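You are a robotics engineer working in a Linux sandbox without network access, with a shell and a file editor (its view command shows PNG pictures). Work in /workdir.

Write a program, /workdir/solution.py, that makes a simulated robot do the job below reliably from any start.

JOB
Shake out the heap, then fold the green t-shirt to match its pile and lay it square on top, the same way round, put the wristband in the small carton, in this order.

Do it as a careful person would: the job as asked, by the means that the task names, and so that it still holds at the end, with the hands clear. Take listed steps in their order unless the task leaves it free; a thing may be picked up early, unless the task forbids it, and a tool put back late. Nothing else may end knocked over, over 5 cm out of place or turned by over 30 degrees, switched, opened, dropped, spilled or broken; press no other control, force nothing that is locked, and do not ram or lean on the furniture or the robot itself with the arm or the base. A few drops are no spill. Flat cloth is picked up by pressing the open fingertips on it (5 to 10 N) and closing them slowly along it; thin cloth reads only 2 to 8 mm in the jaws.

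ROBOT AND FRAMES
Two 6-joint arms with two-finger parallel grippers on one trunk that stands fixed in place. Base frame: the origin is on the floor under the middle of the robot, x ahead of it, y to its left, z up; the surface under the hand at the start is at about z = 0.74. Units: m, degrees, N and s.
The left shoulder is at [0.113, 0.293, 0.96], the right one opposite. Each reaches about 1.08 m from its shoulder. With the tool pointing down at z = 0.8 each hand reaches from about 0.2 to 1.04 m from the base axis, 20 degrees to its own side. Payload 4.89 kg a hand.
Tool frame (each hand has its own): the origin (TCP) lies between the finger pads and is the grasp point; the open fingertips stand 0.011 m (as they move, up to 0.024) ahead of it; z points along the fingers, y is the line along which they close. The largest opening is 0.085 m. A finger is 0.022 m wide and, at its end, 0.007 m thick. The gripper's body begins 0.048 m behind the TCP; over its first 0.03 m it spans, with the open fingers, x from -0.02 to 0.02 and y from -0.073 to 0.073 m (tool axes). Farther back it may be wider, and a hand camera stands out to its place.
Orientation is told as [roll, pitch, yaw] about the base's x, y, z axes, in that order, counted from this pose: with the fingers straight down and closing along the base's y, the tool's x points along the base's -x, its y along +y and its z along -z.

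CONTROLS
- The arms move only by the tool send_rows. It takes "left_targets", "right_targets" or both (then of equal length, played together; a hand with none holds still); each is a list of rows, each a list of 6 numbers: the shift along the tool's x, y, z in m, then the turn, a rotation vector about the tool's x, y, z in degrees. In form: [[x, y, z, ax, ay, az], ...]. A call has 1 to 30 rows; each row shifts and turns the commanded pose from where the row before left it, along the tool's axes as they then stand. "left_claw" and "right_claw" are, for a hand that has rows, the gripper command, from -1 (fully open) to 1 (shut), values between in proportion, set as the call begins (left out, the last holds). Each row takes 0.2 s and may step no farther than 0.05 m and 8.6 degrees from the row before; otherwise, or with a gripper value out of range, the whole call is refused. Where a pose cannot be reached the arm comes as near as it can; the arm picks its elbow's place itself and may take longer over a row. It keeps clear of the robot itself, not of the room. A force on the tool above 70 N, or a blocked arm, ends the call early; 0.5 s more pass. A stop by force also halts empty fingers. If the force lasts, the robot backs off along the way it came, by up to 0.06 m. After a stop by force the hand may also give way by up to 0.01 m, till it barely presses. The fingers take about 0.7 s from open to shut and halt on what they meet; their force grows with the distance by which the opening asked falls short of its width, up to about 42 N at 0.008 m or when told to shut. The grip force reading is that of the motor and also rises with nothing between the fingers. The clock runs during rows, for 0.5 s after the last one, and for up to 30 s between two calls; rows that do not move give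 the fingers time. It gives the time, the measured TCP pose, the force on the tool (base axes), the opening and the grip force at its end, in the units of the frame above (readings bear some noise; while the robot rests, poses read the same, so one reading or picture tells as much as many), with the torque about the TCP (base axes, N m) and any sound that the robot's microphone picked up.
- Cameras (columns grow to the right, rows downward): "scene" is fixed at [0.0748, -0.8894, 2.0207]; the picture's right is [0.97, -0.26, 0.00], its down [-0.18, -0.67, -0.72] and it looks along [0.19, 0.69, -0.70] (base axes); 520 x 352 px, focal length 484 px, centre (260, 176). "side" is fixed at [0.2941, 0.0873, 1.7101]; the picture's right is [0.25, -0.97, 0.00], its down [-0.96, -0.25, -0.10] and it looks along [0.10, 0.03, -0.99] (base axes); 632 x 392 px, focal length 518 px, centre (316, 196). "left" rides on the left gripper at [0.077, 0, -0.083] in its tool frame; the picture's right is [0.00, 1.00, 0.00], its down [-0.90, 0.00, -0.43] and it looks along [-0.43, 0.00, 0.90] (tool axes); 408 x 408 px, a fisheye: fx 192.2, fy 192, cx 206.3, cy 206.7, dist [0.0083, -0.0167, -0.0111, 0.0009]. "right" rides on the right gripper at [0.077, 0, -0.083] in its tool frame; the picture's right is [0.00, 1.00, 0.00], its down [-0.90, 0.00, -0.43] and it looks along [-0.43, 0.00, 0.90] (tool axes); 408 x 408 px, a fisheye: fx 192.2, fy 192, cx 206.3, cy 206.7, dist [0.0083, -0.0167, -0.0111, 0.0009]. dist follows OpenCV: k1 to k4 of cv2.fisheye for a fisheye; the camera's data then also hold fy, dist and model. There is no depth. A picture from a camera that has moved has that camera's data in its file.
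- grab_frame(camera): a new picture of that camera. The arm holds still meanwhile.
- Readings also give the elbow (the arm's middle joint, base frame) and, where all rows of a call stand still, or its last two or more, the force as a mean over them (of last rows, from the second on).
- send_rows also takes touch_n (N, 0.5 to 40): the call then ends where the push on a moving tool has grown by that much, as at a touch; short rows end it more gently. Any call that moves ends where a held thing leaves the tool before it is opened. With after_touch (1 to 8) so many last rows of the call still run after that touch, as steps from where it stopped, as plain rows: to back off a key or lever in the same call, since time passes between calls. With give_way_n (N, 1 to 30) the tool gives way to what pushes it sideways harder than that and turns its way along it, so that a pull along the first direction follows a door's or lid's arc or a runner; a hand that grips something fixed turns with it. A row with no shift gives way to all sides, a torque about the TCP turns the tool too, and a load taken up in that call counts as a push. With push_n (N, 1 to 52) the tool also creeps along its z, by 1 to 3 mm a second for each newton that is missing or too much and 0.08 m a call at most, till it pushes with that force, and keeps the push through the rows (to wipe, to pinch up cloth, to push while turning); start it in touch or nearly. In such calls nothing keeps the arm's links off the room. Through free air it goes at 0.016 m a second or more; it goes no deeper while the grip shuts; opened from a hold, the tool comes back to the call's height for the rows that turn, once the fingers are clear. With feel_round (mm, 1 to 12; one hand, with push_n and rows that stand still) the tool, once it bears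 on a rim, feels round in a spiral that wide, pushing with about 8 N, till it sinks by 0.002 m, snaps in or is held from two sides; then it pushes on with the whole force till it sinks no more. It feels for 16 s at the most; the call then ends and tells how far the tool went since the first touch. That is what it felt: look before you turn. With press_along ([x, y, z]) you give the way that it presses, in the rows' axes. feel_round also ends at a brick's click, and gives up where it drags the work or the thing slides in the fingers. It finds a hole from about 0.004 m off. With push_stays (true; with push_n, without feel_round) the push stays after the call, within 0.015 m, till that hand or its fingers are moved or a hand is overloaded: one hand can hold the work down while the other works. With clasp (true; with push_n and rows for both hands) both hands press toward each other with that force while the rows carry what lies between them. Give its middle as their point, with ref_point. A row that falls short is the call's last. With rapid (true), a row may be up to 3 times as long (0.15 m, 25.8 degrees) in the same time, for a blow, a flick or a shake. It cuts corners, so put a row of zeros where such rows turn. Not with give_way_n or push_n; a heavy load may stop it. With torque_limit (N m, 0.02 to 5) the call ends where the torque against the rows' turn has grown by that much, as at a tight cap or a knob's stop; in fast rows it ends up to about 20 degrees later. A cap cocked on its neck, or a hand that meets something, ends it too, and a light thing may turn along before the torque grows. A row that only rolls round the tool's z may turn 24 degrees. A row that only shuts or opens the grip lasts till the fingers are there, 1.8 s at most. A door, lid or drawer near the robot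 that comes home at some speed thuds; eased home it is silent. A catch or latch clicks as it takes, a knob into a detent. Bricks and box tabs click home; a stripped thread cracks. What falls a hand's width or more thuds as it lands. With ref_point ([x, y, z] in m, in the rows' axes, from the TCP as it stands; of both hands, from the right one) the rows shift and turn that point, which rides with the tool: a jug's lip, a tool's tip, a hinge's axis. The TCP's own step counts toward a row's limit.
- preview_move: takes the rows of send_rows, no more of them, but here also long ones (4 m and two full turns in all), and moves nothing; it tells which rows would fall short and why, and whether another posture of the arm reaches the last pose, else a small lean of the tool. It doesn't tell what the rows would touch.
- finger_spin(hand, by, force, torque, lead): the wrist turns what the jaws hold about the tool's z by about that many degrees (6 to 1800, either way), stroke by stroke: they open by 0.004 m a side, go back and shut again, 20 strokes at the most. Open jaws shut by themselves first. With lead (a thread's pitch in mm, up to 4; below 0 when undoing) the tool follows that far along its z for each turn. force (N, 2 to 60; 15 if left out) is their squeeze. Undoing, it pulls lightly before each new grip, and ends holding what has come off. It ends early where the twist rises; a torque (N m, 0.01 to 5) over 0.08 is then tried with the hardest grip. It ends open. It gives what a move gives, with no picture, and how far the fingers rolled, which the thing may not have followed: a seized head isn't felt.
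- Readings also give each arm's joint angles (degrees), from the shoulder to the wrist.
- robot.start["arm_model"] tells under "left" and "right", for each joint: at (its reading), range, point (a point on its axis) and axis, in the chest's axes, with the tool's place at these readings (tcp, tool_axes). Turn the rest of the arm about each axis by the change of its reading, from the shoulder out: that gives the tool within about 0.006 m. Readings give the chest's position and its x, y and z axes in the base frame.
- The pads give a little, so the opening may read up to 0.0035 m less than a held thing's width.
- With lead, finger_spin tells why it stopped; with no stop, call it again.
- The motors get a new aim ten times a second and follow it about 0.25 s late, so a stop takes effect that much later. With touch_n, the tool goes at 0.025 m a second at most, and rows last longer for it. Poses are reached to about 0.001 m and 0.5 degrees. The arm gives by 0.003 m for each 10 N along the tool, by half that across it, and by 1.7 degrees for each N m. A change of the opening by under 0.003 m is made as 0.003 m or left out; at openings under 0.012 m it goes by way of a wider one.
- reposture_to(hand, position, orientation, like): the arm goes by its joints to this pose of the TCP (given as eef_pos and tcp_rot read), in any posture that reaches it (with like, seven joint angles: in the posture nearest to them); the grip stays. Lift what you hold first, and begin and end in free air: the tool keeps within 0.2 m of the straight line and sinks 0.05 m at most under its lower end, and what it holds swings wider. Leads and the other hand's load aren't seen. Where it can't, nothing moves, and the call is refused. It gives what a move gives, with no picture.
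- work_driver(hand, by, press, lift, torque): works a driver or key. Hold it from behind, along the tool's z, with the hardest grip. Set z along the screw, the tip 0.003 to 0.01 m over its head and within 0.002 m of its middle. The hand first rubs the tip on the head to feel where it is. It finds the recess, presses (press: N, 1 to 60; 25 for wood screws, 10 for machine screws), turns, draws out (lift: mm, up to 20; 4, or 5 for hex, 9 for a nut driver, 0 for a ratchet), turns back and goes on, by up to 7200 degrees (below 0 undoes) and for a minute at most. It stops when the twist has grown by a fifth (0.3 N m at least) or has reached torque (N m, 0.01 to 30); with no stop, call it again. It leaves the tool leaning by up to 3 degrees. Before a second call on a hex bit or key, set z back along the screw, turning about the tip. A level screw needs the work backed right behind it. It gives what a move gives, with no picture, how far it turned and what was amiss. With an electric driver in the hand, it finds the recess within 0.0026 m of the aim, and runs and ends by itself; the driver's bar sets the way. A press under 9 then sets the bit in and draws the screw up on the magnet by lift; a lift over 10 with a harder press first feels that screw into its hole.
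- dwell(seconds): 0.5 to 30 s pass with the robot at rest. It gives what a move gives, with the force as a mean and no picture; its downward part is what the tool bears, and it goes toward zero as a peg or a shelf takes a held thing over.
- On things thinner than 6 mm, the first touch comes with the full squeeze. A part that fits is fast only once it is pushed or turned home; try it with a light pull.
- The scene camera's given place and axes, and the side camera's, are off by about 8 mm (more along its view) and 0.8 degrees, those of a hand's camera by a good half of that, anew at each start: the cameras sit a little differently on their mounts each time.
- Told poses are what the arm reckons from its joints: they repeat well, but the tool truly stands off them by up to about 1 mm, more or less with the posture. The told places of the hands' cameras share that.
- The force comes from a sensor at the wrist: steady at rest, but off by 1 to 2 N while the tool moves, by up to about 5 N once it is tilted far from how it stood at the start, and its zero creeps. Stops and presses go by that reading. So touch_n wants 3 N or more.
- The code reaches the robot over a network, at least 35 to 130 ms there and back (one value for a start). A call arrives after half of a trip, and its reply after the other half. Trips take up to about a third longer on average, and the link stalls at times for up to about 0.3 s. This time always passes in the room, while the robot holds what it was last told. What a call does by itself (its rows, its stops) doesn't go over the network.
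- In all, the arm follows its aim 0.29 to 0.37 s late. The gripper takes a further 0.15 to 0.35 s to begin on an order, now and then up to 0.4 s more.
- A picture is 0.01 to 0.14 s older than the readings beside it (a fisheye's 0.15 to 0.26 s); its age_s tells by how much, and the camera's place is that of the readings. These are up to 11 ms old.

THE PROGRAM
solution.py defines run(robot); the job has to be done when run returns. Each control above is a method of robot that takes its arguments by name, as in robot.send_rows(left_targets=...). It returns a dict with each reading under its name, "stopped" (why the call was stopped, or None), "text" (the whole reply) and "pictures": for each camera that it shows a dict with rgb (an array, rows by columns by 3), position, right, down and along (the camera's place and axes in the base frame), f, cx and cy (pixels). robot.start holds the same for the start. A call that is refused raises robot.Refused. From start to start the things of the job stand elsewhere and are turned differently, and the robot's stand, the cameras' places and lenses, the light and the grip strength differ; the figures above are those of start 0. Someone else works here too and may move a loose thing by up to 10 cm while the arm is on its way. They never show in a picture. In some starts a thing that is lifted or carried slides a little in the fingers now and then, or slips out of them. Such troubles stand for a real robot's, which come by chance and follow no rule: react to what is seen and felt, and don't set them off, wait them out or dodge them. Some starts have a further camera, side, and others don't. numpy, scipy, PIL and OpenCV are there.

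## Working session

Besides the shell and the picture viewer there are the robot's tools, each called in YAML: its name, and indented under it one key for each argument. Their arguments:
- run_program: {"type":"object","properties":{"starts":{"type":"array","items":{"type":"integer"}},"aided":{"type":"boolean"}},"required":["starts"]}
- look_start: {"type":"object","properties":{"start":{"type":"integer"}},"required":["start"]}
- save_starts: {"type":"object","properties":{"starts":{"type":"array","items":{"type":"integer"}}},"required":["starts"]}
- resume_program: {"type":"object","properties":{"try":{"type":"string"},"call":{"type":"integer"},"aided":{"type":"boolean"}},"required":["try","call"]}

Start 0 reads:
time_s: 0.0
left_eef_pos: [0.3832, 0.4091, 1.0549]
left_tcp_rot: [0.0, 0.0, 0.0]
left_contact_force: [0.0, 0.0, 0.0]
left_wrist_torque: [0.0, 0.0, 0.0]
left_gripper_width: 0.0851
left_gripper_force: 0.1
left_joint angles: [-22.6, -27.4, 0.0, 123.3, 95.9, 90.0, -22.5]
left_elbow: [-0.1179, 0.3379, 1.337]
right_eef_pos: [0.5567, -0.0645, 1.0087]
right_tcp_rot: [0.0, -0.1, 0.0]
right_contact_force: [0.0, 0.0, 0.0]
right_wrist_torque: [0.0, 0.0, 0.0]
right_gripper_width: 0.0851
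right_gripper_force: 0.1
right_joint angles: [22.9, 16.6, 0.0, 90.7, 107.4, 90.0, 22.9]
right_elbow: [0.169, -0.3659, 1.3671]
chest position: [0.0, -0.0, 0.96]
chest axes: [[1.0, 0.0, 0.0], [0.0, 1.0, 0.0], [0.0, 0.0, 1.0]]
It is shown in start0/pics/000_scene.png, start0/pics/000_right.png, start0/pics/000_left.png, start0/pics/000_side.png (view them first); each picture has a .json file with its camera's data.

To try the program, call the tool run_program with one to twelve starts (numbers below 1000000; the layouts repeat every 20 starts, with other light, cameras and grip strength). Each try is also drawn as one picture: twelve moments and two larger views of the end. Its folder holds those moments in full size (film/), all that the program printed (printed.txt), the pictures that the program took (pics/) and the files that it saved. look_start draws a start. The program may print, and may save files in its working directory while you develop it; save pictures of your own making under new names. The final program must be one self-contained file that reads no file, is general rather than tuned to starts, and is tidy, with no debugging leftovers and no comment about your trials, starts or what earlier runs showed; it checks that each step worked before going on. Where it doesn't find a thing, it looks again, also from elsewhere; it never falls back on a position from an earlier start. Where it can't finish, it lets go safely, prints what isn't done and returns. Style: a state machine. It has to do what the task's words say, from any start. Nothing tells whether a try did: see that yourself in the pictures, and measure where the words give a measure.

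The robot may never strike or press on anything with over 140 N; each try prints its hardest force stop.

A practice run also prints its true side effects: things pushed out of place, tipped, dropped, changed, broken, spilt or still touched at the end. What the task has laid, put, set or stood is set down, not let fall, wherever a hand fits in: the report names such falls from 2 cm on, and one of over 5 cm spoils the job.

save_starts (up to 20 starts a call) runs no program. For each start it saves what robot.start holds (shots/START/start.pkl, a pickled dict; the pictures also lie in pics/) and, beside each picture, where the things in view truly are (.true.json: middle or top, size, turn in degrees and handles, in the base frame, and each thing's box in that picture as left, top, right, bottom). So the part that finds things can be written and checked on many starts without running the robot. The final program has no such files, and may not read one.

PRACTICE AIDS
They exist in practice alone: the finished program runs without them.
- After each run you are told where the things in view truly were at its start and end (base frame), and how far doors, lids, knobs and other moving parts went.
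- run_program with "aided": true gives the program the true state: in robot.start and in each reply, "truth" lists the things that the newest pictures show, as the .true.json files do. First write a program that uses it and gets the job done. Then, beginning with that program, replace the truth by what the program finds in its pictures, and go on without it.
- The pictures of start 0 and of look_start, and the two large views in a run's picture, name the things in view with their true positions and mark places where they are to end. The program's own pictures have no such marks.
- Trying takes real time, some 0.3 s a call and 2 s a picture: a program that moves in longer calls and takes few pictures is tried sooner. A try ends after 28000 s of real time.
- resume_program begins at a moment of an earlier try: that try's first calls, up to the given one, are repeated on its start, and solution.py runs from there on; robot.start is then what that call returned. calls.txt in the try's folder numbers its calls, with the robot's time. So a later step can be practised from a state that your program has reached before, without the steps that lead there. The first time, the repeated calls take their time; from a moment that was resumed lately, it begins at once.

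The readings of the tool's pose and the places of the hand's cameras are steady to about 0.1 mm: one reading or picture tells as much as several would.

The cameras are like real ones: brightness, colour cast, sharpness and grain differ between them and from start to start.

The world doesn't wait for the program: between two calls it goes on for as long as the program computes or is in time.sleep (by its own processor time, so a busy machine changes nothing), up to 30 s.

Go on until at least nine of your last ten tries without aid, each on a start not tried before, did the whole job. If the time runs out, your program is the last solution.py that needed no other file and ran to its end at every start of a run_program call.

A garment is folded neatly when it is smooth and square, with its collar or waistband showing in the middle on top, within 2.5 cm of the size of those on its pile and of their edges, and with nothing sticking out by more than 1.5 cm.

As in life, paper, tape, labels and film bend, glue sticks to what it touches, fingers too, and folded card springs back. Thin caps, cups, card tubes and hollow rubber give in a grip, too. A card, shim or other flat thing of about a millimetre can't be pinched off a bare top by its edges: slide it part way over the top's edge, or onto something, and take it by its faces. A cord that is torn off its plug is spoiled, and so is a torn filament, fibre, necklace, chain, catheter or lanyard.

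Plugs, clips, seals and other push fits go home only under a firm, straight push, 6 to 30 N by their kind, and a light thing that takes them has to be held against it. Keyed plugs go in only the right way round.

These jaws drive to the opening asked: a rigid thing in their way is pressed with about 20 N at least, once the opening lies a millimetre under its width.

```bash
cd /workdir; ls -laR . | head -50; cat start0/pics/*.json; nproc; free -g; python3 -c "import cv2, scipy, numpy; print(cv2.__version__, scipy.__version__, numpy.__version__)"; pip list 2>/dev/null
```

```text
.:
total 16
drwxr-xr-x  4 agent agent 4096 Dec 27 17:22 .
drwxr-xr-x 22 root  root  4096 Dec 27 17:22 ..
drwxr-xr-x  2 agent agent 4096 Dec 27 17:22 pics
drwxr-xr-x  3 agent agent 4096 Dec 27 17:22 start0

./pics:
total 8
drwxr-xr-x 2 agent agent 4096 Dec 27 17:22 .
drwxr-xr-x 4 agent agent 4096 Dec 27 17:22 ..

./start0:
total 12
drwxr-xr-x 3 agent agent 4096 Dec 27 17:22 .
drwxr-xr-x 4 agent agent 4096 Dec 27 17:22 ..
drwxr-xr-x 2 agent agent 4096 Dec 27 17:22 pics

./start0/pics:
total 956
drwxr-xr-x 2 agent agent   4096 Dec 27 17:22 .
drwxr-xr-x 3 agent agent   4096 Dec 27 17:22 ..
-rw-r--r-- 1 agent agent    270 Jan  1  1970 000_left.json
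-rw-r--r-- 1 agent agent 208302 Jan  1  1970 000_left.png
-rw-r--r-- 1 agent agent    272 Jan  1  1970 000_right.json
-rw-r--r-- 1 agent agent 185235 Jan  1  1970 000_right.png
-rw-r--r-- 1 agent agent    198 Jan  1  1970 000_scene.json
-rw-r--r-- 1 agent agent 251747 Jan  1  1970 000_scene.png
-rw-r--r-- 1 agent agent    198 Jan  1  1970 000_side.json
-rw-r--r-- 1 agent agent 300295 Jan  1  1970 000_side.png
{"position": [0.3067, 0.4098, 1.1371], "right": [-0.0015, 1.0, -0.0007], "down": [0.9027, 0.0016, 0.4302], "along": [0.4302, 0.0, -0.9027], "f": 192.2, "cx": 206.3, "cy": 206.7, "fy": 192.0, "dist": [0.0083, -0.0167, -0.0111, 0.0009], "model": "fisheye", "age_s": 0.203}{"position": [0.479, -0.0643, 1.0924], "right": [-0.0008, 1.0, 0.0005], "down": [0.9023, 0.0006, 0.4312], "along": [0.4312, 0.0008, -0.9023], "f": 192.2, "cx": 206.3, "cy": 206.7, "fy": 192.0, "dist": [0.0083, -0.0167, -0.0111, 0.0009], "model": "fisheye", "age_s": 0.219}{"position": [0.0748, -0.8894, 2.0207], "right": [0.966, -0.2587, 0.0], "down": [-0.1802, -0.6731, -0.7172], "along": [0.1855, 0.6928, -0.6968], "f": 483.6, "cx": 260.0, "cy": 176.0, "age_s": 0.117}{"position": [0.2941, 0.0873, 1.7101], "right": [0.2498, -0.9683, 0.0], "down": [-0.9632, -0.2485, -0.1022], "along": [0.0989, 0.0255, -0.9948], "f": 518.2, "cx": 316.0, "cy": 196.0, "age_s": 0.135}2
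               total        used        free      shared  buff/cache   available
Mem:               3           0           3           0           0           3
Swap:              0           0           0
4.12.0 1.16.1 2.3.5
```

View /workdir/start0/pics/000_scene.png

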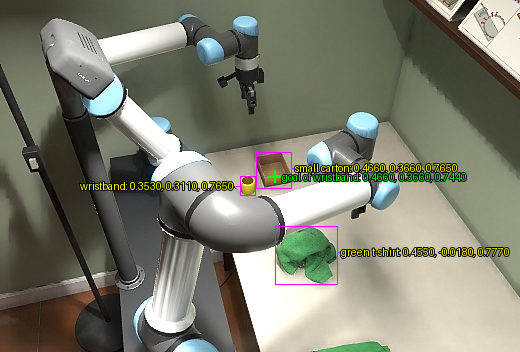

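View /workdir/start0/pics/000_side.png

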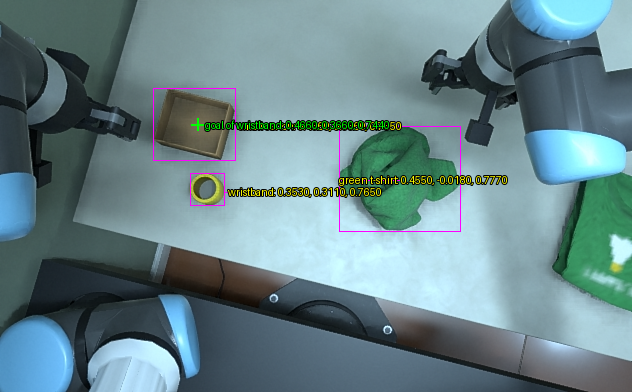

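View /workdir/start0/pics/000_left.png

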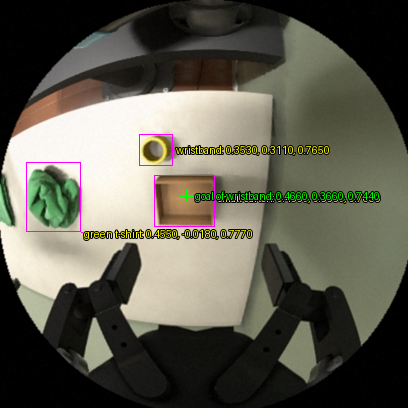

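View /workdir/start0/pics/000_right.png

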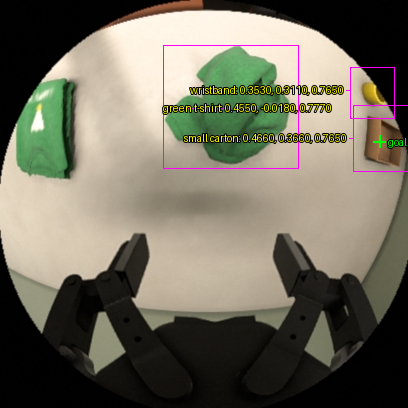

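save_starts:
  starts: [0,1,2,3,4,5,6,7,8,9,10,11,12,13,14,15,16,17,18,19]

```text
shots/0: start.pkl, pics/000_scene.true.json, pics/000_right.true.json, pics/000_left.true.json, pics/000_side.true.json
shots/1: start.pkl, pics/000_scene.true.json, pics/000_right.true.json, pics/000_left.true.json, pics/000_side.true.json
shots/2: start.pkl, pics/000_scene.true.json, pics/000_right.true.json, pics/000_left.true.json, pics/000_side.true.json
shots/3: start.pkl, pics/000_scene.true.json, pics/000_right.true.json, pics/000_left.true.json, pics/000_side.true.json
shots/4: start.pkl, pics/000_scene.true.json, pics/000_right.true.json, pics/000_left.true.json, pics/000_side.true.json
shots/5: start.pkl, pics/000_scene.true.json, pics/000_right.true.json, pics/000_left.true.json, pics/000_side.true.json
shots/6: start.pkl, pics/000_scene.true.json, pics/000_right.true.json, pics/000_left.true.json, pics/000_side.true.json
shots/7: start.pkl, pics/000_scene.true.json, pics/000_right.true.json, pics/000_left.true.json, pics/000_side.true.json
shots/8: start.pkl, pics/000_scene.true.json, pics/000_right.true.json, pics/000_left.true.json, pics/000_side.true.json
shots/9: start.pkl, pics/000_scene.true.json, pics/000_right.true.json, pics/000_left.true.json, pics/000_side.true.json
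shots/10: start.pkl, pics/000_scene.true.json, pics/000_right.true.json, pics/000_left.true.json, pics/000_side.true.json
shots/11: start.pkl, pics/000_scene.true.json, pics/000_right.true.json, pics/000_left.true.json, pics/000_side.true.json
shots/12: start.pkl, pics/000_scene.true.json, pics/000_right.true.json, pics/000_left.true.json, pics/000_side.true.json
shots/13: start.pkl, pics/000_scene.true.json, pics/000_right.true.json, pics/000_left.true.json, pics/000_side.true.json
shots/14: start.pkl, pics/000_scene.true.json, pics/000_right.true.json, pics/000_left.true.json, pics/000_side.true.json
shots/15: start.pkl, pics/000_scene.true.json, pics/000_right.true.json, pics/000_left.true.json, pics/000_side.true.json
shots/16: start.pkl, pics/000_scene.true.json, pics/000_right.true.json, pics/000_left.true.json, pics/000_side.true.json
shots/17: start.pkl, pics/000_scene.true.json, pics/000_right.true.json, pics/000_left.true.json, pics/000_side.true.json
shots/18: start.pkl, pics/000_scene.true.json, pics/000_right.true.json, pics/000_left.true.json, pics/000_side.true.json
shots/19: start.pkl, pics/000_scene.true.json, pics/000_right.true.json, pics/000_left.true.json, pics/000_side.true.json
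```

```bash
cd /workdir; ls shots/0 shots/0/pics; cat shots/0/pics/*.true.json; echo; python3 -c "
import pickle
d=pickle.load(open('shots/0/start.pkl','rb'))
for k,v in d.items():
    if k!='pictures': print(k,':',v)
for k,v in d['pictures'].items(): print(k,{a:(b if a!='rgb' else b.shape) for a,b in v.items()})
"
for i in $(seq 0 19); do python3 - <<E
import pickle,json,glob
d=pickle.load(open('shots/$i/start.pkl','rb'))
print($i,list(d['pictures']),d['left_eef_pos'],d['right_eef_pos'],d['left_tcp_rot'],d['right_tcp_rot'])
E
done
```

```text
shots/0:
pics
start.pkl

shots/0/pics:
000_left.json
000_left.png
000_left.true.json
000_right.json
000_right.png
000_right.true.json
000_scene.json
000_scene.png
000_scene.true.json
000_side.json
000_side.png
000_side.true.json
{"time_s": 0.0, "things": [{"name": "green t-shirt", "centre": [0.455, -0.018, 0.777], "corners": [[0.358, -0.019, 0.806], [0.477, -0.143, 0.75], [0.562, -0.016, 0.743], [0.435, 0.081, 0.754]], "top_z": 0.859, "own_corners": [[0.443, 0.05, 0.742], [0.473, 0.005, 0.742], [0.465, -0.129, 0.741], [0.392, -0.004, 0.745]], "lies_open": 0.16, "neck": [0.448, -0.052, 0.797], "box": [26, 162, 80, 231]}, {"name": "wristband", "centre": [0.353, 0.311, 0.765], "size": [0.055, 0.052, 0.05], "yaw": -90.0, "tilt": 0, "foot_top_z": [0.74, 0.79], "box": [139, 134, 172, 165]}, {"name": "band carton", "top": [0.466, 0.366, 0.744], "size": [0.114, 0.094], "yaw": -90.0}, {"name": "small carton", "centre": [0.466, 0.366, 0.765], "size": [0.12, 0.1, 0.05], "yaw": -90.0, "tilt": 0, "foot_top_z": [0.74, 0.79], "box": [154, 175, 214, 226]}]}{"time_s": 0.0, "things": [{"name": "green t-shirt", "centre": [0.455, -0.018, 0.777], "corners": [[0.358, -0.019, 0.806], [0.477, -0.143, 0.75], [0.562, -0.016, 0.743], [0.435, 0.081, 0.754]],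 "top_z": 0.859, "own_corners": [[0.443, 0.05, 0.742], [0.473, 0.005, 0.742], [0.465, -0.129, 0.741], [0.392, -0.004, 0.745]], "lies_open": 0.16, "neck": [0.448, -0.052, 0.797], "box": [163, 45, 298, 168]}, {"name": "wristband", "centre": [0.353, 0.311, 0.765], "size": [0.055, 0.052, 0.05], "yaw": -90.0, "tilt": 0, "foot_top_z": [0.74, 0.79], "box": [350, 67, 394, 118]}, {"name": "band carton", "top": [0.466, 0.366, 0.744], "size": [0.114, 0.094], "yaw": -90.0}, {"name": "small carton", "centre": [0.466, 0.366, 0.765], "size": [0.12, 0.1, 0.05], "yaw": -90.0, "tilt": 0, "foot_top_z": [0.74, 0.79], "box": [353, 105, 410, 171]}]}{"time_s": 0.0, "things": [{"name": "green t-shirt", "centre": [0.455, -0.018, 0.777], "corners": [[0.358, -0.019, 0.806], [0.477, -0.143, 0.75], [0.562, -0.016, 0.743], [0.435, 0.081, 0.754]], "top_z": 0.859, "own_corners": [[0.443, 0.05, 0.742], [0.473, 0.005, 0.742], [0.465, -0.129, 0.741], [0.392, -0.004, 0.745]], "lies_open": 0.16, "neck": [0.448, -0.052, 0.797], "box": [275, 226, 337, 284]}, {"name": "wristband", "centre": [0.353, 0.311, 0.765], "size": [0.055, 0.052, 0.05], "yaw": -90.0, "tilt": 0, "foot_top_z": [0.74, 0.79], "box": [240, 176, 255, 195]}, {"name": "band carton", "top": [0.466, 0.366, 0.744], "size": [0.114, 0.094], "yaw": -90.0}, {"name": "small carton", "centre": [0.466, 0.366, 0.765], "size": [0.12, 0.1, 0.05], "yaw": -90.0, "tilt": 0, "foot_top_z": [0.74, 0.79], "box": [256, 152, 291, 188]}]}{"time_s": 0.0, "things": [{"name": "green t-shirt", "centre": [0.455, -0.018, 0.777], "corners": [[0.358, -0.019, 0.806], [0.477, -0.143, 0.75], [0.562, -0.016, 0.743], [0.435, 0.081, 0.754]], "top_z": 0.859, "own_corners": [[0.443, 0.05, 0.742], [0.473, 0.005, 0.742], [0.465, -0.129, 0.741], [0.392, -0.004, 0.745]], "lies_open": 0.16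, "neck": [0.448, -0.052, 0.797], "box": [339, 126, 460, 231]}, {"name": "wristband", "centre": [0.353, 0.311, 0.765], "size": [0.055, 0.052, 0.05], "yaw": -90.0, "tilt": 0, "foot_top_z": [0.74, 0.79], "box": [190, 173, 224, 205]}, {"name": "band carton", "top": [0.466, 0.366, 0.744], "size": [0.114, 0.094], "yaw": -90.0}, {"name": "small carton", "centre": [0.466, 0.366, 0.765], "size": [0.12, 0.1, 0.05], "yaw": -90.0, "tilt": 0, "foot_top_z": [0.74, 0.79], "box": [153, 88, 235, 160]}]}
stopped : None
text : time_s: 0.0
left_eef_pos: [0.3832, 0.4091, 1.0549]
left_tcp_rot: [0.0, 0.0, 0.0]
left_contact_force: [0.0, 0.0, 0.0]
left_wrist_torque: [0.0, 0.0, 0.0]
left_gripper_width: 0.0851
left_gripper_force: 0.1
left_joint angles: [-22.6, -27.4, 0.0, 123.3, 95.9, 90.0, -22.5]
left_elbow: [-0.1179, 0.3379, 1.337]
right_eef_pos: [0.5567, -0.0645, 1.0087]
right_tcp_rot: [0.0, -0.1, 0.0]
right_contact_force: [0.0, 0.0, 0.0]
right_wrist_torque: [0.0, 0.0, 0.0]
right_gripper_width: 0.0851
right_gripper_force: 0.1
right_joint angles: [22.9, 16.6, 0.0, 90.7, 107.4, 90.0, 22.9]
right_elbow: [0.169, -0.3659, 1.3671]
chest position: [0.0, -0.0, 0.96]
chest axes: [[1.0, 0.0, 0.0], [0.0, 1.0, 0.0], [0.0, 0.0, 1.0]]
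time_s : 0.0
left_eef_pos : [0.3832, 0.4091, 1.0549]
left_tcp_rot : [0.0, 0.0, 0.0]
left_contact_force : [0.0, 0.0, 0.0]
left_wrist_torque : [0.0, 0.0, 0.0]
left_gripper_width : 0.0851
left_gripper_force : 0.1
left_joint angles : [-22.6, -27.4, 0.0, 123.3, 95.9, 90.0, -22.5]
left_elbow : [-0.1179, 0.3379, 1.337]
right_eef_pos : [0.5567, -0.0645, 1.0087]
right_tcp_rot : [0.0, -0.1, 0.0]
right_contact_force : [0.0, 0.0, 0.0]
right_wrist_torque : [0.0, 0.0, 0.0]
right_gripper_width : 0.0851
right_gripper_force : 0.1
right_joint angles : [22.9, 16.6, 0.0, 90.7, 107.4, 90.0, 22.9]
right_elbow : [0.169, -0.3659, 1.3671]
chest position : [0.0, -0.0, 0.96]
chest axes : [[1.0, 0.0, 0.0], [0.0, 1.0, 0.0], [0.0, 0.0, 1.0]]
arm_model : {'left': {'at': [-22.56, -27.4, 0.0, 123.3, 95.87, 89.98, -22.54], 'range': [[-170.0, 170.0], [-95.0, 112.0], [0.0, 0.0], [2.0, 164.0], [-66.0, 273.0], [-170.0, 170.0], [-175.0, 175.0]], 'point': [[0.06, 0.42, 0.0], [0.113, 0.2926, 0.0], [0.113, 0.2926, 0.0], [-0.1179, 0.3385, 0.3773], [0.2421, 0.4881, 0.3371], [0.2909, 0.3708, 0.3371], [0.3832, 0.4091, 0.237]], 'axis': [[0.0, 0.0, -1.0], [-0.3837, 0.9235, 0.0], [0.0, 0.0, 0.0], [-0.3837, 0.9235, 0.0], [0.3837, -0.9235, 0.0], [0.9235, 0.3837, -0.0005], [0.0003, 0.0005, 1.0]], 'slides': [False, False, False, False, False, False, False], 'tcp': [0.3832, 0.4091, 0.095], 'tool_axes': [[-1.0, -0.0004, 0.0003], [-0.0004, 1.0, -0.0005], [-0.0003, -0.0005, -1.0]]}, 'right': {'at': [22.91, 16.59, 0.0, 90.71, 107.36, 90.0, 22.92], 'range': [[-170.0, 170.0], [-95.0, 112.0], [0.0, 0.0], [2.0, 164.0], [-66.0, 273.0], [-170.0, 170.0], [-175.0, 175.0]], 'point': [[0.06, -0.42, 0.0], [0.0063, -0.2929, 0.0], [0.0063, -0.2929, 0.0], [0.169, -0.3663, 0.4073], [0.5138, -0.2206, 0.2908], [0.4644, -0.1036, 0.2908], [0.5566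, -0.0647, 0.1909]], 'axis': [[0.0, 0.0, 1.0], [-0.3893, 0.9211, 0.0], [0.0, 0.0, 0.0], [-0.3893, 0.9211, 0.0], [0.3893, -0.9211, 0.0], [-0.9211, -0.3893, -0.0011], [0.001, 0.0004, -1.0]], 'slides': [False, False, False, False, False, False, False], 'tcp': [0.5567, -0.0646, 0.0488], 'tool_axes': [[-1.0, 0.0002, -0.001], [0.0002, 1.0, 0.0004], [0.001, 0.0004, -1.0]]}}
scene {'position': array([ 0.0748, -0.8894,  2.0207]), 'right': array([ 0.966 , -0.2587,  0.    ]), 'down': array([-0.1802, -0.6731, -0.7172]), 'along': array([ 0.1855,  0.6928, -0.6968]), 'f': 483.6, 'cx': 260.0, 'cy': 176.0, 'age_s': 0.117, 'rgb': (352, 520, 3)}
right {'position': array([ 0.479 , -0.0643,  1.0924]), 'right': array([-8.e-04,  1.e+00,  5.e-04]), 'down': array([9.023e-01, 6.000e-04, 4.312e-01]), 'along': array([ 4.312e-01,  8.000e-04, -9.023e-01]), 'f': 192.2, 'cx': 206.3, 'cy': 206.7, 'fy': 192.0, 'dist': array([ 0.0083, -0.0167, -0.0111,  0.0009]), 'model': 'fisheye', 'age_s': 0.219, 'rgb': (408, 408, 3)}
left {'position': array([0.3067, 0.4098, 1.1371]), 'right': array([-1.5e-03,  1.0e+00, -7.0e-04]), 'down': array([0.9027, 0.0016, 0.4302]), 'along': array([ 0.4302,  0.    , -0.9027]), 'f': 192.2, 'cx': 206.3, 'cy': 206.7, 'fy': 192.0, 'dist': array([ 0.0083, -0.0167, -0.0111,  0.0009]), 'model': 'fisheye', 'age_s': 0.203, 'rgb': (408, 408, 3)}
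side {'position': array([0.2941, 0.0873, 1.7101]), 'right': array([ 0.2498, -0.9683,  0.    ]), 'down': array([-0.9632, -0.2485, -0.1022]), 'along': array([ 0.0989,  0.0255, -0.9948]), 'f': 518.2, 'cx': 316.0, 'cy': 196.0, 'age_s': 0.135, 'rgb': (392, 632, 3)}
0 ['scene', 'right', 'left', 'side'] [0.3832, 0.4091, 1.0549] [0.5567, -0.0645, 1.0087] [0.0, 0.0, 0.0] [0.0, -0.1, 0.0]
1 ['scene', 'right', 'left', 'side'] [0.3897, 0.4027, 1.0241] [0.4714, -0.0532, 1.1085] [0.0, 0.0, 0.0] [-0.1, 0.0, 0.1]
2 ['scene', 'right', 'left', 'side'] [0.4582, 0.323, 1.0887] [0.5578, -0.0543, 1.0976] [0.0, 0.0, 0.0] [0.1, 0.0, 0.0]
3 ['scene', 'right', 'left', 'side'] [0.459, 0.3215, 1.0991] [0.5547, -0.0833, 1.1142] [0.0, 0.0, 0.0] [0.0, 0.0, 0.0]
4 ['scene', 'right', 'left', 'side'] [0.4316, 0.3576, 1.1061] [0.5589, -0.0462, 1.0292] [0.0, -0.1, 0.0] [0.1, -0.1, 0.0]
5 ['scene', 'right', 'left', 'side'] [0.3797, 0.4126, 1.0722] [0.56, 0.0268, 1.0305] [-0.1, -0.1, 0.1] [0.1, -0.1, 0.1]
6 ['scene', 'right', 'left', 'side'] [0.3986, 0.3938, 1.1127] [0.5553, -0.0758, 1.1135] [0.0, 0.0, 0.0] [0.0, 0.0, 0.0]
7 ['scene', 'right', 'left', 'side'] [0.4005, 0.3921, 1.0831] [0.5598, -0.0329, 1.0577] [0.0, 0.0, 0.0] [0.0, 0.0, 0.0]
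8 ['scene', 'right', 'left', 'side'] [0.4692, 0.3652, 1.0887] [0.5561, -0.072, 1.0296] [0.0, 0.0, 0.0] [0.0, 0.0, 0.0]
9 ['scene', 'right', 'left', 'side'] [0.3862, 0.407, 1.0261] [0.6127, -0.0724, 1.012] [0.0, 0.0, 0.0] [0.0, 0.0, 0.0]
10 ['scene', 'right', 'left', 'side'] [0.4207, 0.3701, 1.0473] [0.5605, -0.0081, 1.0542] [0.0, 0.0, -0.1] [0.0, -0.1, 0.0]
11 ['scene', 'right', 'left', 'side'] [0.4431, 0.4112, 1.0912] [0.6687, -0.1436, 1.0106] [0.0, 0.0, 0.0] [0.0, 0.1, 0.0]
12 ['scene', 'right', 'left', 'side'] [0.4031, 0.3894, 1.0558] [0.5558, -0.0746, 1.0385] [-0.1, 0.1, 0.0] [-0.1, 0.0, -0.1]
13 ['scene', 'right', 'left', 'side'] [0.3678, 0.4954, 1.0465] [0.5596, 0.0336, 1.078] [0.0, 0.0, 0.0] [0.0, -0.1, 0.0]
14 ['scene', 'right', 'left', 'side'] [0.3945, 0.3979, 1.0675] [0.5598, -0.0271, 1.047] [0.0, 0.0, 0.0] [0.0, -0.1, 0.0]
15 ['scene', 'right', 'left', 'side'] [0.3753, 0.4172, 1.0678] [0.5602, -0.0303, 1.0586] [0.1, 0.0, 0.1] [0.2, -0.2, 0.0]
16 ['scene', 'right', 'left', 'side'] [0.412, 0.3797, 1.0277] [0.5589, -0.0438, 1.0743] [0.0, 0.0, 0.0] [0.0, 0.0, 0.0]
17 ['scene', 'right', 'left', 'side'] [0.4893, 0.3888, 1.0689] [0.5601, -0.0209, 1.0783] [0.0, -0.1, 0.0] [0.0, -0.1, 0.0]
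18 ['scene', 'right', 'left', 'side'] [0.4342, 0.3543, 1.0527] [0.5599, -0.021, 1.0904] [0.0, -0.1, 0.0] [0.1, 0.0, 0.0]
19 ['scene', 'right', 'left', 'side'] [0.5193, 0.371, 1.0295] [0.5606, -0.0043, 1.0723] [0.0, 0.0, 0.0] [0.0, 0.0, 0.0]
```

```bash
cd /workdir; mkdir -p tools tmp; cat > tools/montage.py <<'E'
import sys, cv2, numpy as np
def montage(ims, cols, labels=None):
    h=max(i.shape[0] for i in ims); w=max(i.shape[1] for i in ims)
    rows=(len(ims)+cols-1)//cols
    M=np.zeros((rows*h,cols*w,3),np.uint8)
    for k,i in enumerate(ims):
        if i.ndim==2: i=np.dstack([i]*3)
        i=i.copy()
        if labels: cv2.putText(i,str(labels[k]),(4,16),cv2.FONT_HERSHEY_SIMPLEX,0.5,(0,0,255),1,cv2.LINE_AA)
        M[(k//cols)*h:(k//cols)*h+i.shape[0],(k%cols)*w:(k%cols)*w+i.shape[1]]=i
    return M
if __name__=='__main__':
    out=sys.argv[1]; cols=int(sys.argv[2]); sc=float(sys.argv[3]); fs=sys.argv[4:]
    ims=[cv2.resize(cv2.imread(f),None,fx=sc,fy=sc,interpolation=cv2.INTER_AREA if sc<1 else cv2.INTER_CUBIC) for f in fs]
    cv2.imwrite(out,montage(ims,cols,[f.replace('/pics','')[-28:] for f in fs]))
E
python3 tools/montage.py tmp/side.png 4 0.75 $(for i in $(seq 0 19); do echo shots/$i/pics/000_side.png; done)
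python3 tools/montage.py tmp/scene.png 4 0.9 $(for i in $(seq 0 19); do echo shots/$i/pics/000_scene.png; done)
python3 tools/montage.py tmp/right.png 5 0.95 $(for i in $(seq 0 19); do echo shots/$i/pics/000_right.png; done)
for i in $(seq 0 19); do python3 - <<E
import json,glob
th={}
for f in glob.glob('shots/$i/pics/*.true.json'):
    for t in json.load(open(f))['things']: th[t['name']]=t
print($i)
for n,t in th.items(): print('   ',{k:v for k,v in t.items() if k not in('box','corners','own_corners')})
E
done
```

```text
0
    {'name': 'green t-shirt', 'centre': [0.455, -0.018, 0.777], 'top_z': 0.859, 'lies_open': 0.16, 'neck': [0.448, -0.052, 0.797]}
    {'name': 'wristband', 'centre': [0.353, 0.311, 0.765], 'size': [0.055, 0.052, 0.05], 'yaw': -90.0, 'tilt': 0, 'foot_top_z': [0.74, 0.79]}
    {'name': 'band carton', 'top': [0.466, 0.366, 0.744], 'size': [0.114, 0.094], 'yaw': -90.0}
    {'name': 'small carton', 'centre': [0.466, 0.366, 0.765], 'size': [0.12, 0.1, 0.05], 'yaw': -90.0, 'tilt': 0, 'foot_top_z': [0.74, 0.79]}
1
    {'name': 'green t-shirt', 'centre': [0.455, -0.018, 0.777], 'top_z': 0.859, 'lies_open': 0.16, 'neck': [0.448, -0.052, 0.797]}
    {'name': 'wristband', 'centre': [0.364, 0.278, 0.765], 'size': [0.055, 0.052, 0.05], 'yaw': -113.0, 'tilt': 0, 'foot_top_z': [0.74, 0.79]}
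    {'name': 'band carton', 'top': [0.516, 0.341, 0.744], 'size': [0.114, 0.094], 'yaw': -110.0}
    {'name': 'small carton', 'centre': [0.516, 0.341, 0.765], 'size': [0.12, 0.1, 0.05], 'yaw': -110.0, 'tilt': 0, 'foot_top_z': [0.74, 0.79]}
2
    {'name': 'green t-shirt', 'centre': [0.505, -0.018, 0.777], 'top_z': 0.859, 'lies_open': 0.16, 'neck': [0.498, -0.052, 0.797]}
    {'name': 'wristband', 'centre': [0.443, 0.319, 0.765], 'size': [0.055, 0.052, 0.05], 'yaw': -102.0, 'tilt': 0, 'foot_top_z': [0.74, 0.79]}
    {'name': 'band carton', 'top': [0.557, 0.324, 0.744], 'size': [0.114, 0.094], 'yaw': -104.0}
    {'name': 'small carton', 'centre': [0.557, 0.324, 0.765], 'size': [0.12, 0.1, 0.05], 'yaw': -104.0, 'tilt': 0, 'foot_top_z': [0.74, 0.79]}
3
    {'name': 'green t-shirt', 'centre': [0.475, -0.042, 0.777], 'top_z': 0.859, 'lies_open': 0.16, 'neck': [0.482, -0.008, 0.797]}
    {'name': 'wristband', 'centre': [0.331, 0.339, 0.765], 'size': [0.055, 0.052, 0.05], 'yaw': -94.0, 'tilt': 0, 'foot_top_z': [0.74, 0.79]}
    {'name': 'band carton', 'top': [0.493, 0.296, 0.744], 'size': [0.114, 0.094], 'yaw': -70.0}
    {'name': 'small carton', 'centre': [0.493, 0.296, 0.765], 'size': [0.12, 0.1, 0.05], 'yaw': -70.0, 'tilt': 0, 'foot_top_z': [0.74, 0.79]}
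4
    {'name': 'green t-shirt', 'centre': [0.455, -0.018, 0.777], 'top_z': 0.859, 'lies_open': 0.16, 'neck': [0.448, -0.052, 0.797]}
    {'name': 'wristband', 'centre': [0.363, 0.336, 0.765], 'size': [0.055, 0.052, 0.05], 'yaw': -88.0, 'tilt': 0, 'foot_top_z': [0.74, 0.79]}
    {'name': 'band carton', 'top': [0.49, 0.327, 0.744], 'size': [0.114, 0.094], 'yaw': -83.0}
    {'name': 'small carton', 'centre': [0.49, 0.327, 0.765], 'size': [0.12, 0.1, 0.05], 'yaw': -83.0, 'tilt': 0, 'foot_top_z': [0.74, 0.79]}
5
    {'name': 'green t-shirt', 'centre': [0.405, -0.018, 0.777], 'top_z': 0.859, 'lies_open': 0.16, 'neck': [0.398, -0.052, 0.797]}
    {'name': 'wristband', 'centre': [0.314, 0.281, 0.765], 'size': [0.055, 0.052, 0.05], 'yaw': -94.0, 'tilt': 0, 'foot_top_z': [0.74, 0.79]}
    {'name': 'band carton', 'top': [0.472, 0.359, 0.744], 'size': [0.114, 0.094], 'yaw': -110.0}
    {'name': 'small carton', 'centre': [0.472, 0.359, 0.765], 'size': [0.12, 0.1, 0.05], 'yaw': -110.0, 'tilt': 0, 'foot_top_z': [0.74, 0.79]}
6
    {'name': 'green t-shirt', 'centre': [0.456, -0.04, 0.775], 'top_z': 0.868, 'lies_open': 0.17, 'neck': [0.365, 0.013, 0.741]}
    {'name': 'wristband', 'centre': [0.317, 0.339, 0.765], 'size': [0.055, 0.052, 0.05], 'yaw': -106.0, 'tilt': 0, 'foot_top_z': [0.74, 0.79]}
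    {'name': 'band carton', 'top': [0.454, 0.364, 0.744], 'size': [0.114, 0.094], 'yaw': -90.0}
    {'name': 'small carton', 'centre': [0.454, 0.364, 0.765], 'size': [0.12, 0.1, 0.05], 'yaw': -90.0, 'tilt': 0, 'foot_top_z': [0.74, 0.79]}
7
    {'name': 'green t-shirt', 'centre': [0.474, -0.02, 0.775], 'top_z': 0.868, 'lies_open': 0.17, 'neck': [0.565, -0.073, 0.741]}
    {'name': 'wristband', 'centre': [0.341, 0.287, 0.765], 'size': [0.055, 0.052, 0.05], 'yaw': -93.0, 'tilt': 0, 'foot_top_z': [0.74, 0.79]}
    {'name': 'band carton', 'top': [0.465, 0.31, 0.744], 'size': [0.114, 0.094], 'yaw': -95.0}
    {'name': 'small carton', 'centre': [0.465, 0.31, 0.765], 'size': [0.12, 0.1, 0.05], 'yaw': -95.0, 'tilt': 0, 'foot_top_z': [0.74, 0.79]}
8
    {'name': 'green t-shirt', 'centre': [0.455, -0.018, 0.777], 'top_z': 0.859, 'lies_open': 0.16, 'neck': [0.448, -0.052, 0.797]}
    {'name': 'wristband', 'centre': [0.342, 0.277, 0.765], 'size': [0.055, 0.052, 0.05], 'yaw': -105.0, 'tilt': 0, 'foot_top_z': [0.74, 0.79]}
    {'name': 'band carton', 'top': [0.484, 0.363, 0.744], 'size': [0.114, 0.094], 'yaw': -71.0}
    {'name': 'small carton', 'centre': [0.484, 0.363, 0.765], 'size': [0.12, 0.1, 0.05], 'yaw': -71.0, 'tilt': 0, 'foot_top_z': [0.74, 0.79]}
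9
    {'name': 'green t-shirt', 'centre': [0.474, -0.02, 0.775], 'top_z': 0.868, 'lies_open': 0.17, 'neck': [0.565, -0.073, 0.741]}
    {'name': 'wristband', 'centre': [0.358, 0.327, 0.765], 'size': [0.055, 0.052, 0.05], 'yaw': -85.0, 'tilt': 0, 'foot_top_z': [0.74, 0.79]}
    {'name': 'band carton', 'top': [0.456, 0.303, 0.744], 'size': [0.114, 0.094], 'yaw': -86.0}
    {'name': 'small carton', 'centre': [0.456, 0.303, 0.765], 'size': [0.12, 0.1, 0.05], 'yaw': -86.0, 'tilt': 0, 'foot_top_z': [0.74, 0.79]}
10
    {'name': 'green t-shirt', 'centre': [0.474, -0.02, 0.775], 'top_z': 0.868, 'lies_open': 0.17, 'neck': [0.565, -0.073, 0.741]}
    {'name': 'wristband', 'centre': [0.32, 0.301, 0.765], 'size': [0.055, 0.052, 0.05], 'yaw': -91.0, 'tilt': 0, 'foot_top_z': [0.74, 0.79]}
    {'name': 'band carton', 'top': [0.501, 0.356, 0.744], 'size': [0.114, 0.094], 'yaw': -61.0}
    {'name': 'small carton', 'centre': [0.501, 0.356, 0.765], 'size': [0.12, 0.1, 0.05], 'yaw': -61.0, 'tilt': 0, 'foot_top_z': [0.74, 0.79]}
11
    {'name': 'green t-shirt', 'centre': [0.456, -0.04, 0.775], 'top_z': 0.868, 'lies_open': 0.17, 'neck': [0.365, 0.013, 0.741]}
    {'name': 'wristband', 'centre': [0.339, 0.308, 0.765], 'size': [0.055, 0.052, 0.05], 'yaw': -69.0, 'tilt': 0, 'foot_top_z': [0.74, 0.79]}
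    {'name': 'band carton', 'top': [0.514, 0.293, 0.744], 'size': [0.114, 0.094], 'yaw': -86.0}
    {'name': 'small carton', 'centre': [0.514, 0.293, 0.765], 'size': [0.12, 0.1, 0.05], 'yaw': -86.0, 'tilt': 0, 'foot_top_z': [0.74, 0.79]}
12
    {'name': 'green t-shirt', 'centre': [0.475, -0.042, 0.777], 'top_z': 0.859, 'lies_open': 0.16, 'neck': [0.482, -0.008, 0.797]}
    {'name': 'wristband', 'centre': [0.349, 0.336, 0.765], 'size': [0.055, 0.052, 0.05], 'yaw': -121.0, 'tilt': 0, 'foot_top_z': [0.74, 0.79]}
    {'name': 'band carton', 'top': [0.512, 0.328, 0.744], 'size': [0.114, 0.094], 'yaw': -77.0}
    {'name': 'small carton', 'centre': [0.512, 0.328, 0.765], 'size': [0.12, 0.1, 0.05], 'yaw': -77.0, 'tilt': 0, 'foot_top_z': [0.74, 0.79]}
13
    {'name': 'green t-shirt', 'centre': [0.505, 0.082, 0.777], 'top_z': 0.859, 'lies_open': 0.16, 'neck': [0.498, 0.048, 0.797]}
    {'name': 'wristband', 'centre': [0.38, 0.408, 0.765], 'size': [0.055, 0.052, 0.05], 'yaw': -78.0, 'tilt': 0, 'foot_top_z': [0.74, 0.79]}
    {'name': 'band carton', 'top': [0.533, 0.443, 0.744], 'size': [0.114, 0.094], 'yaw': -75.0}
    {'name': 'small carton', 'centre': [0.533, 0.443, 0.765], 'size': [0.12, 0.1, 0.05], 'yaw': -75.0, 'tilt': 0, 'foot_top_z': [0.74, 0.79]}
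14
    {'name': 'green t-shirt', 'centre': [0.475, -0.042, 0.777], 'top_z': 0.859, 'lies_open': 0.16, 'neck': [0.482, -0.008, 0.797]}
    {'name': 'wristband', 'centre': [0.321, 0.315, 0.765], 'size': [0.055, 0.052, 0.05], 'yaw': -97.0, 'tilt': 0, 'foot_top_z': [0.74, 0.79]}
    {'name': 'band carton', 'top': [0.482, 0.329, 0.744], 'size': [0.114, 0.094], 'yaw': -65.0}
    {'name': 'small carton', 'centre': [0.482, 0.329, 0.765], 'size': [0.12, 0.1, 0.05], 'yaw': -65.0, 'tilt': 0, 'foot_top_z': [0.74, 0.79]}
15
    {'name': 'green t-shirt', 'centre': [0.424, -0.02, 0.775], 'top_z': 0.868, 'lies_open': 0.17, 'neck': [0.515, -0.073, 0.741]}
    {'name': 'wristband', 'centre': [0.335, 0.302, 0.765], 'size': [0.055, 0.052, 0.05], 'yaw': -119.0, 'tilt': 0, 'foot_top_z': [0.74, 0.79]}
    {'name': 'band carton', 'top': [0.47, 0.353, 0.744], 'size': [0.114, 0.094], 'yaw': -71.0}
    {'name': 'small carton', 'centre': [0.47, 0.353, 0.765], 'size': [0.12, 0.1, 0.05], 'yaw': -71.0, 'tilt': 0, 'foot_top_z': [0.74, 0.79]}
16
    {'name': 'green t-shirt', 'centre': [0.474, -0.02, 0.775], 'top_z': 0.868, 'lies_open': 0.17, 'neck': [0.565, -0.073, 0.741]}
    {'name': 'wristband', 'centre': [0.319, 0.338, 0.765], 'size': [0.055, 0.052, 0.05], 'yaw': -73.0, 'tilt': 0, 'foot_top_z': [0.74, 0.79]}
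    {'name': 'band carton', 'top': [0.495, 0.312, 0.744], 'size': [0.114, 0.094], 'yaw': -104.0}
    {'name': 'small carton', 'centre': [0.495, 0.312, 0.765], 'size': [0.12, 0.1, 0.05], 'yaw': -104.0, 'tilt': 0, 'foot_top_z': [0.74, 0.79]}
17
    {'name': 'green t-shirt', 'centre': [0.406, -0.04, 0.775], 'top_z': 0.868, 'lies_open': 0.17, 'neck': [0.315, 0.013, 0.741]}
    {'name': 'wristband', 'centre': [0.319, 0.274, 0.765], 'size': [0.055, 0.052, 0.05], 'yaw': -84.0, 'tilt': 0, 'foot_top_z': [0.74, 0.79]}
    {'name': 'band carton', 'top': [0.432, 0.293, 0.744], 'size': [0.114, 0.094], 'yaw': -81.0}
    {'name': 'small carton', 'centre': [0.432, 0.293, 0.765], 'size': [0.12, 0.1, 0.05], 'yaw': -81.0, 'tilt': 0, 'foot_top_z': [0.74, 0.79]}
18
    {'name': 'green t-shirt', 'centre': [0.455, -0.018, 0.777], 'top_z': 0.859, 'lies_open': 0.16, 'neck': [0.448, -0.052, 0.797]}
    {'name': 'wristband', 'centre': [0.335, 0.325, 0.765], 'size': [0.055, 0.052, 0.05], 'yaw': -90.0, 'tilt': 0, 'foot_top_z': [0.74, 0.79]}
    {'name': 'band carton', 'top': [0.461, 0.325, 0.744], 'size': [0.114, 0.094], 'yaw': -105.0}
    {'name': 'small carton', 'centre': [0.461, 0.325, 0.765], 'size': [0.12, 0.1, 0.05], 'yaw': -105.0, 'tilt': 0, 'foot_top_z': [0.74, 0.79]}
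19
    {'name': 'green t-shirt', 'centre': [0.474, -0.02, 0.775], 'top_z': 0.868, 'lies_open': 0.17, 'neck': [0.565, -0.073, 0.741]}
    {'name': 'wristband', 'centre': [0.317, 0.274, 0.765], 'size': [0.055, 0.052, 0.05], 'yaw': -70.0, 'tilt': 0, 'foot_top_z': [0.74, 0.79]}
    {'name': 'band carton', 'top': [0.472, 0.297, 0.744], 'size': [0.114, 0.094], 'yaw': -125.0}
    {'name': 'small carton', 'centre': [0.472, 0.297, 0.765], 'size': [0.12, 0.1, 0.05], 'yaw': -125.0, 'tilt': 0, 'foot_top_z': [0.74, 0.79]}
```

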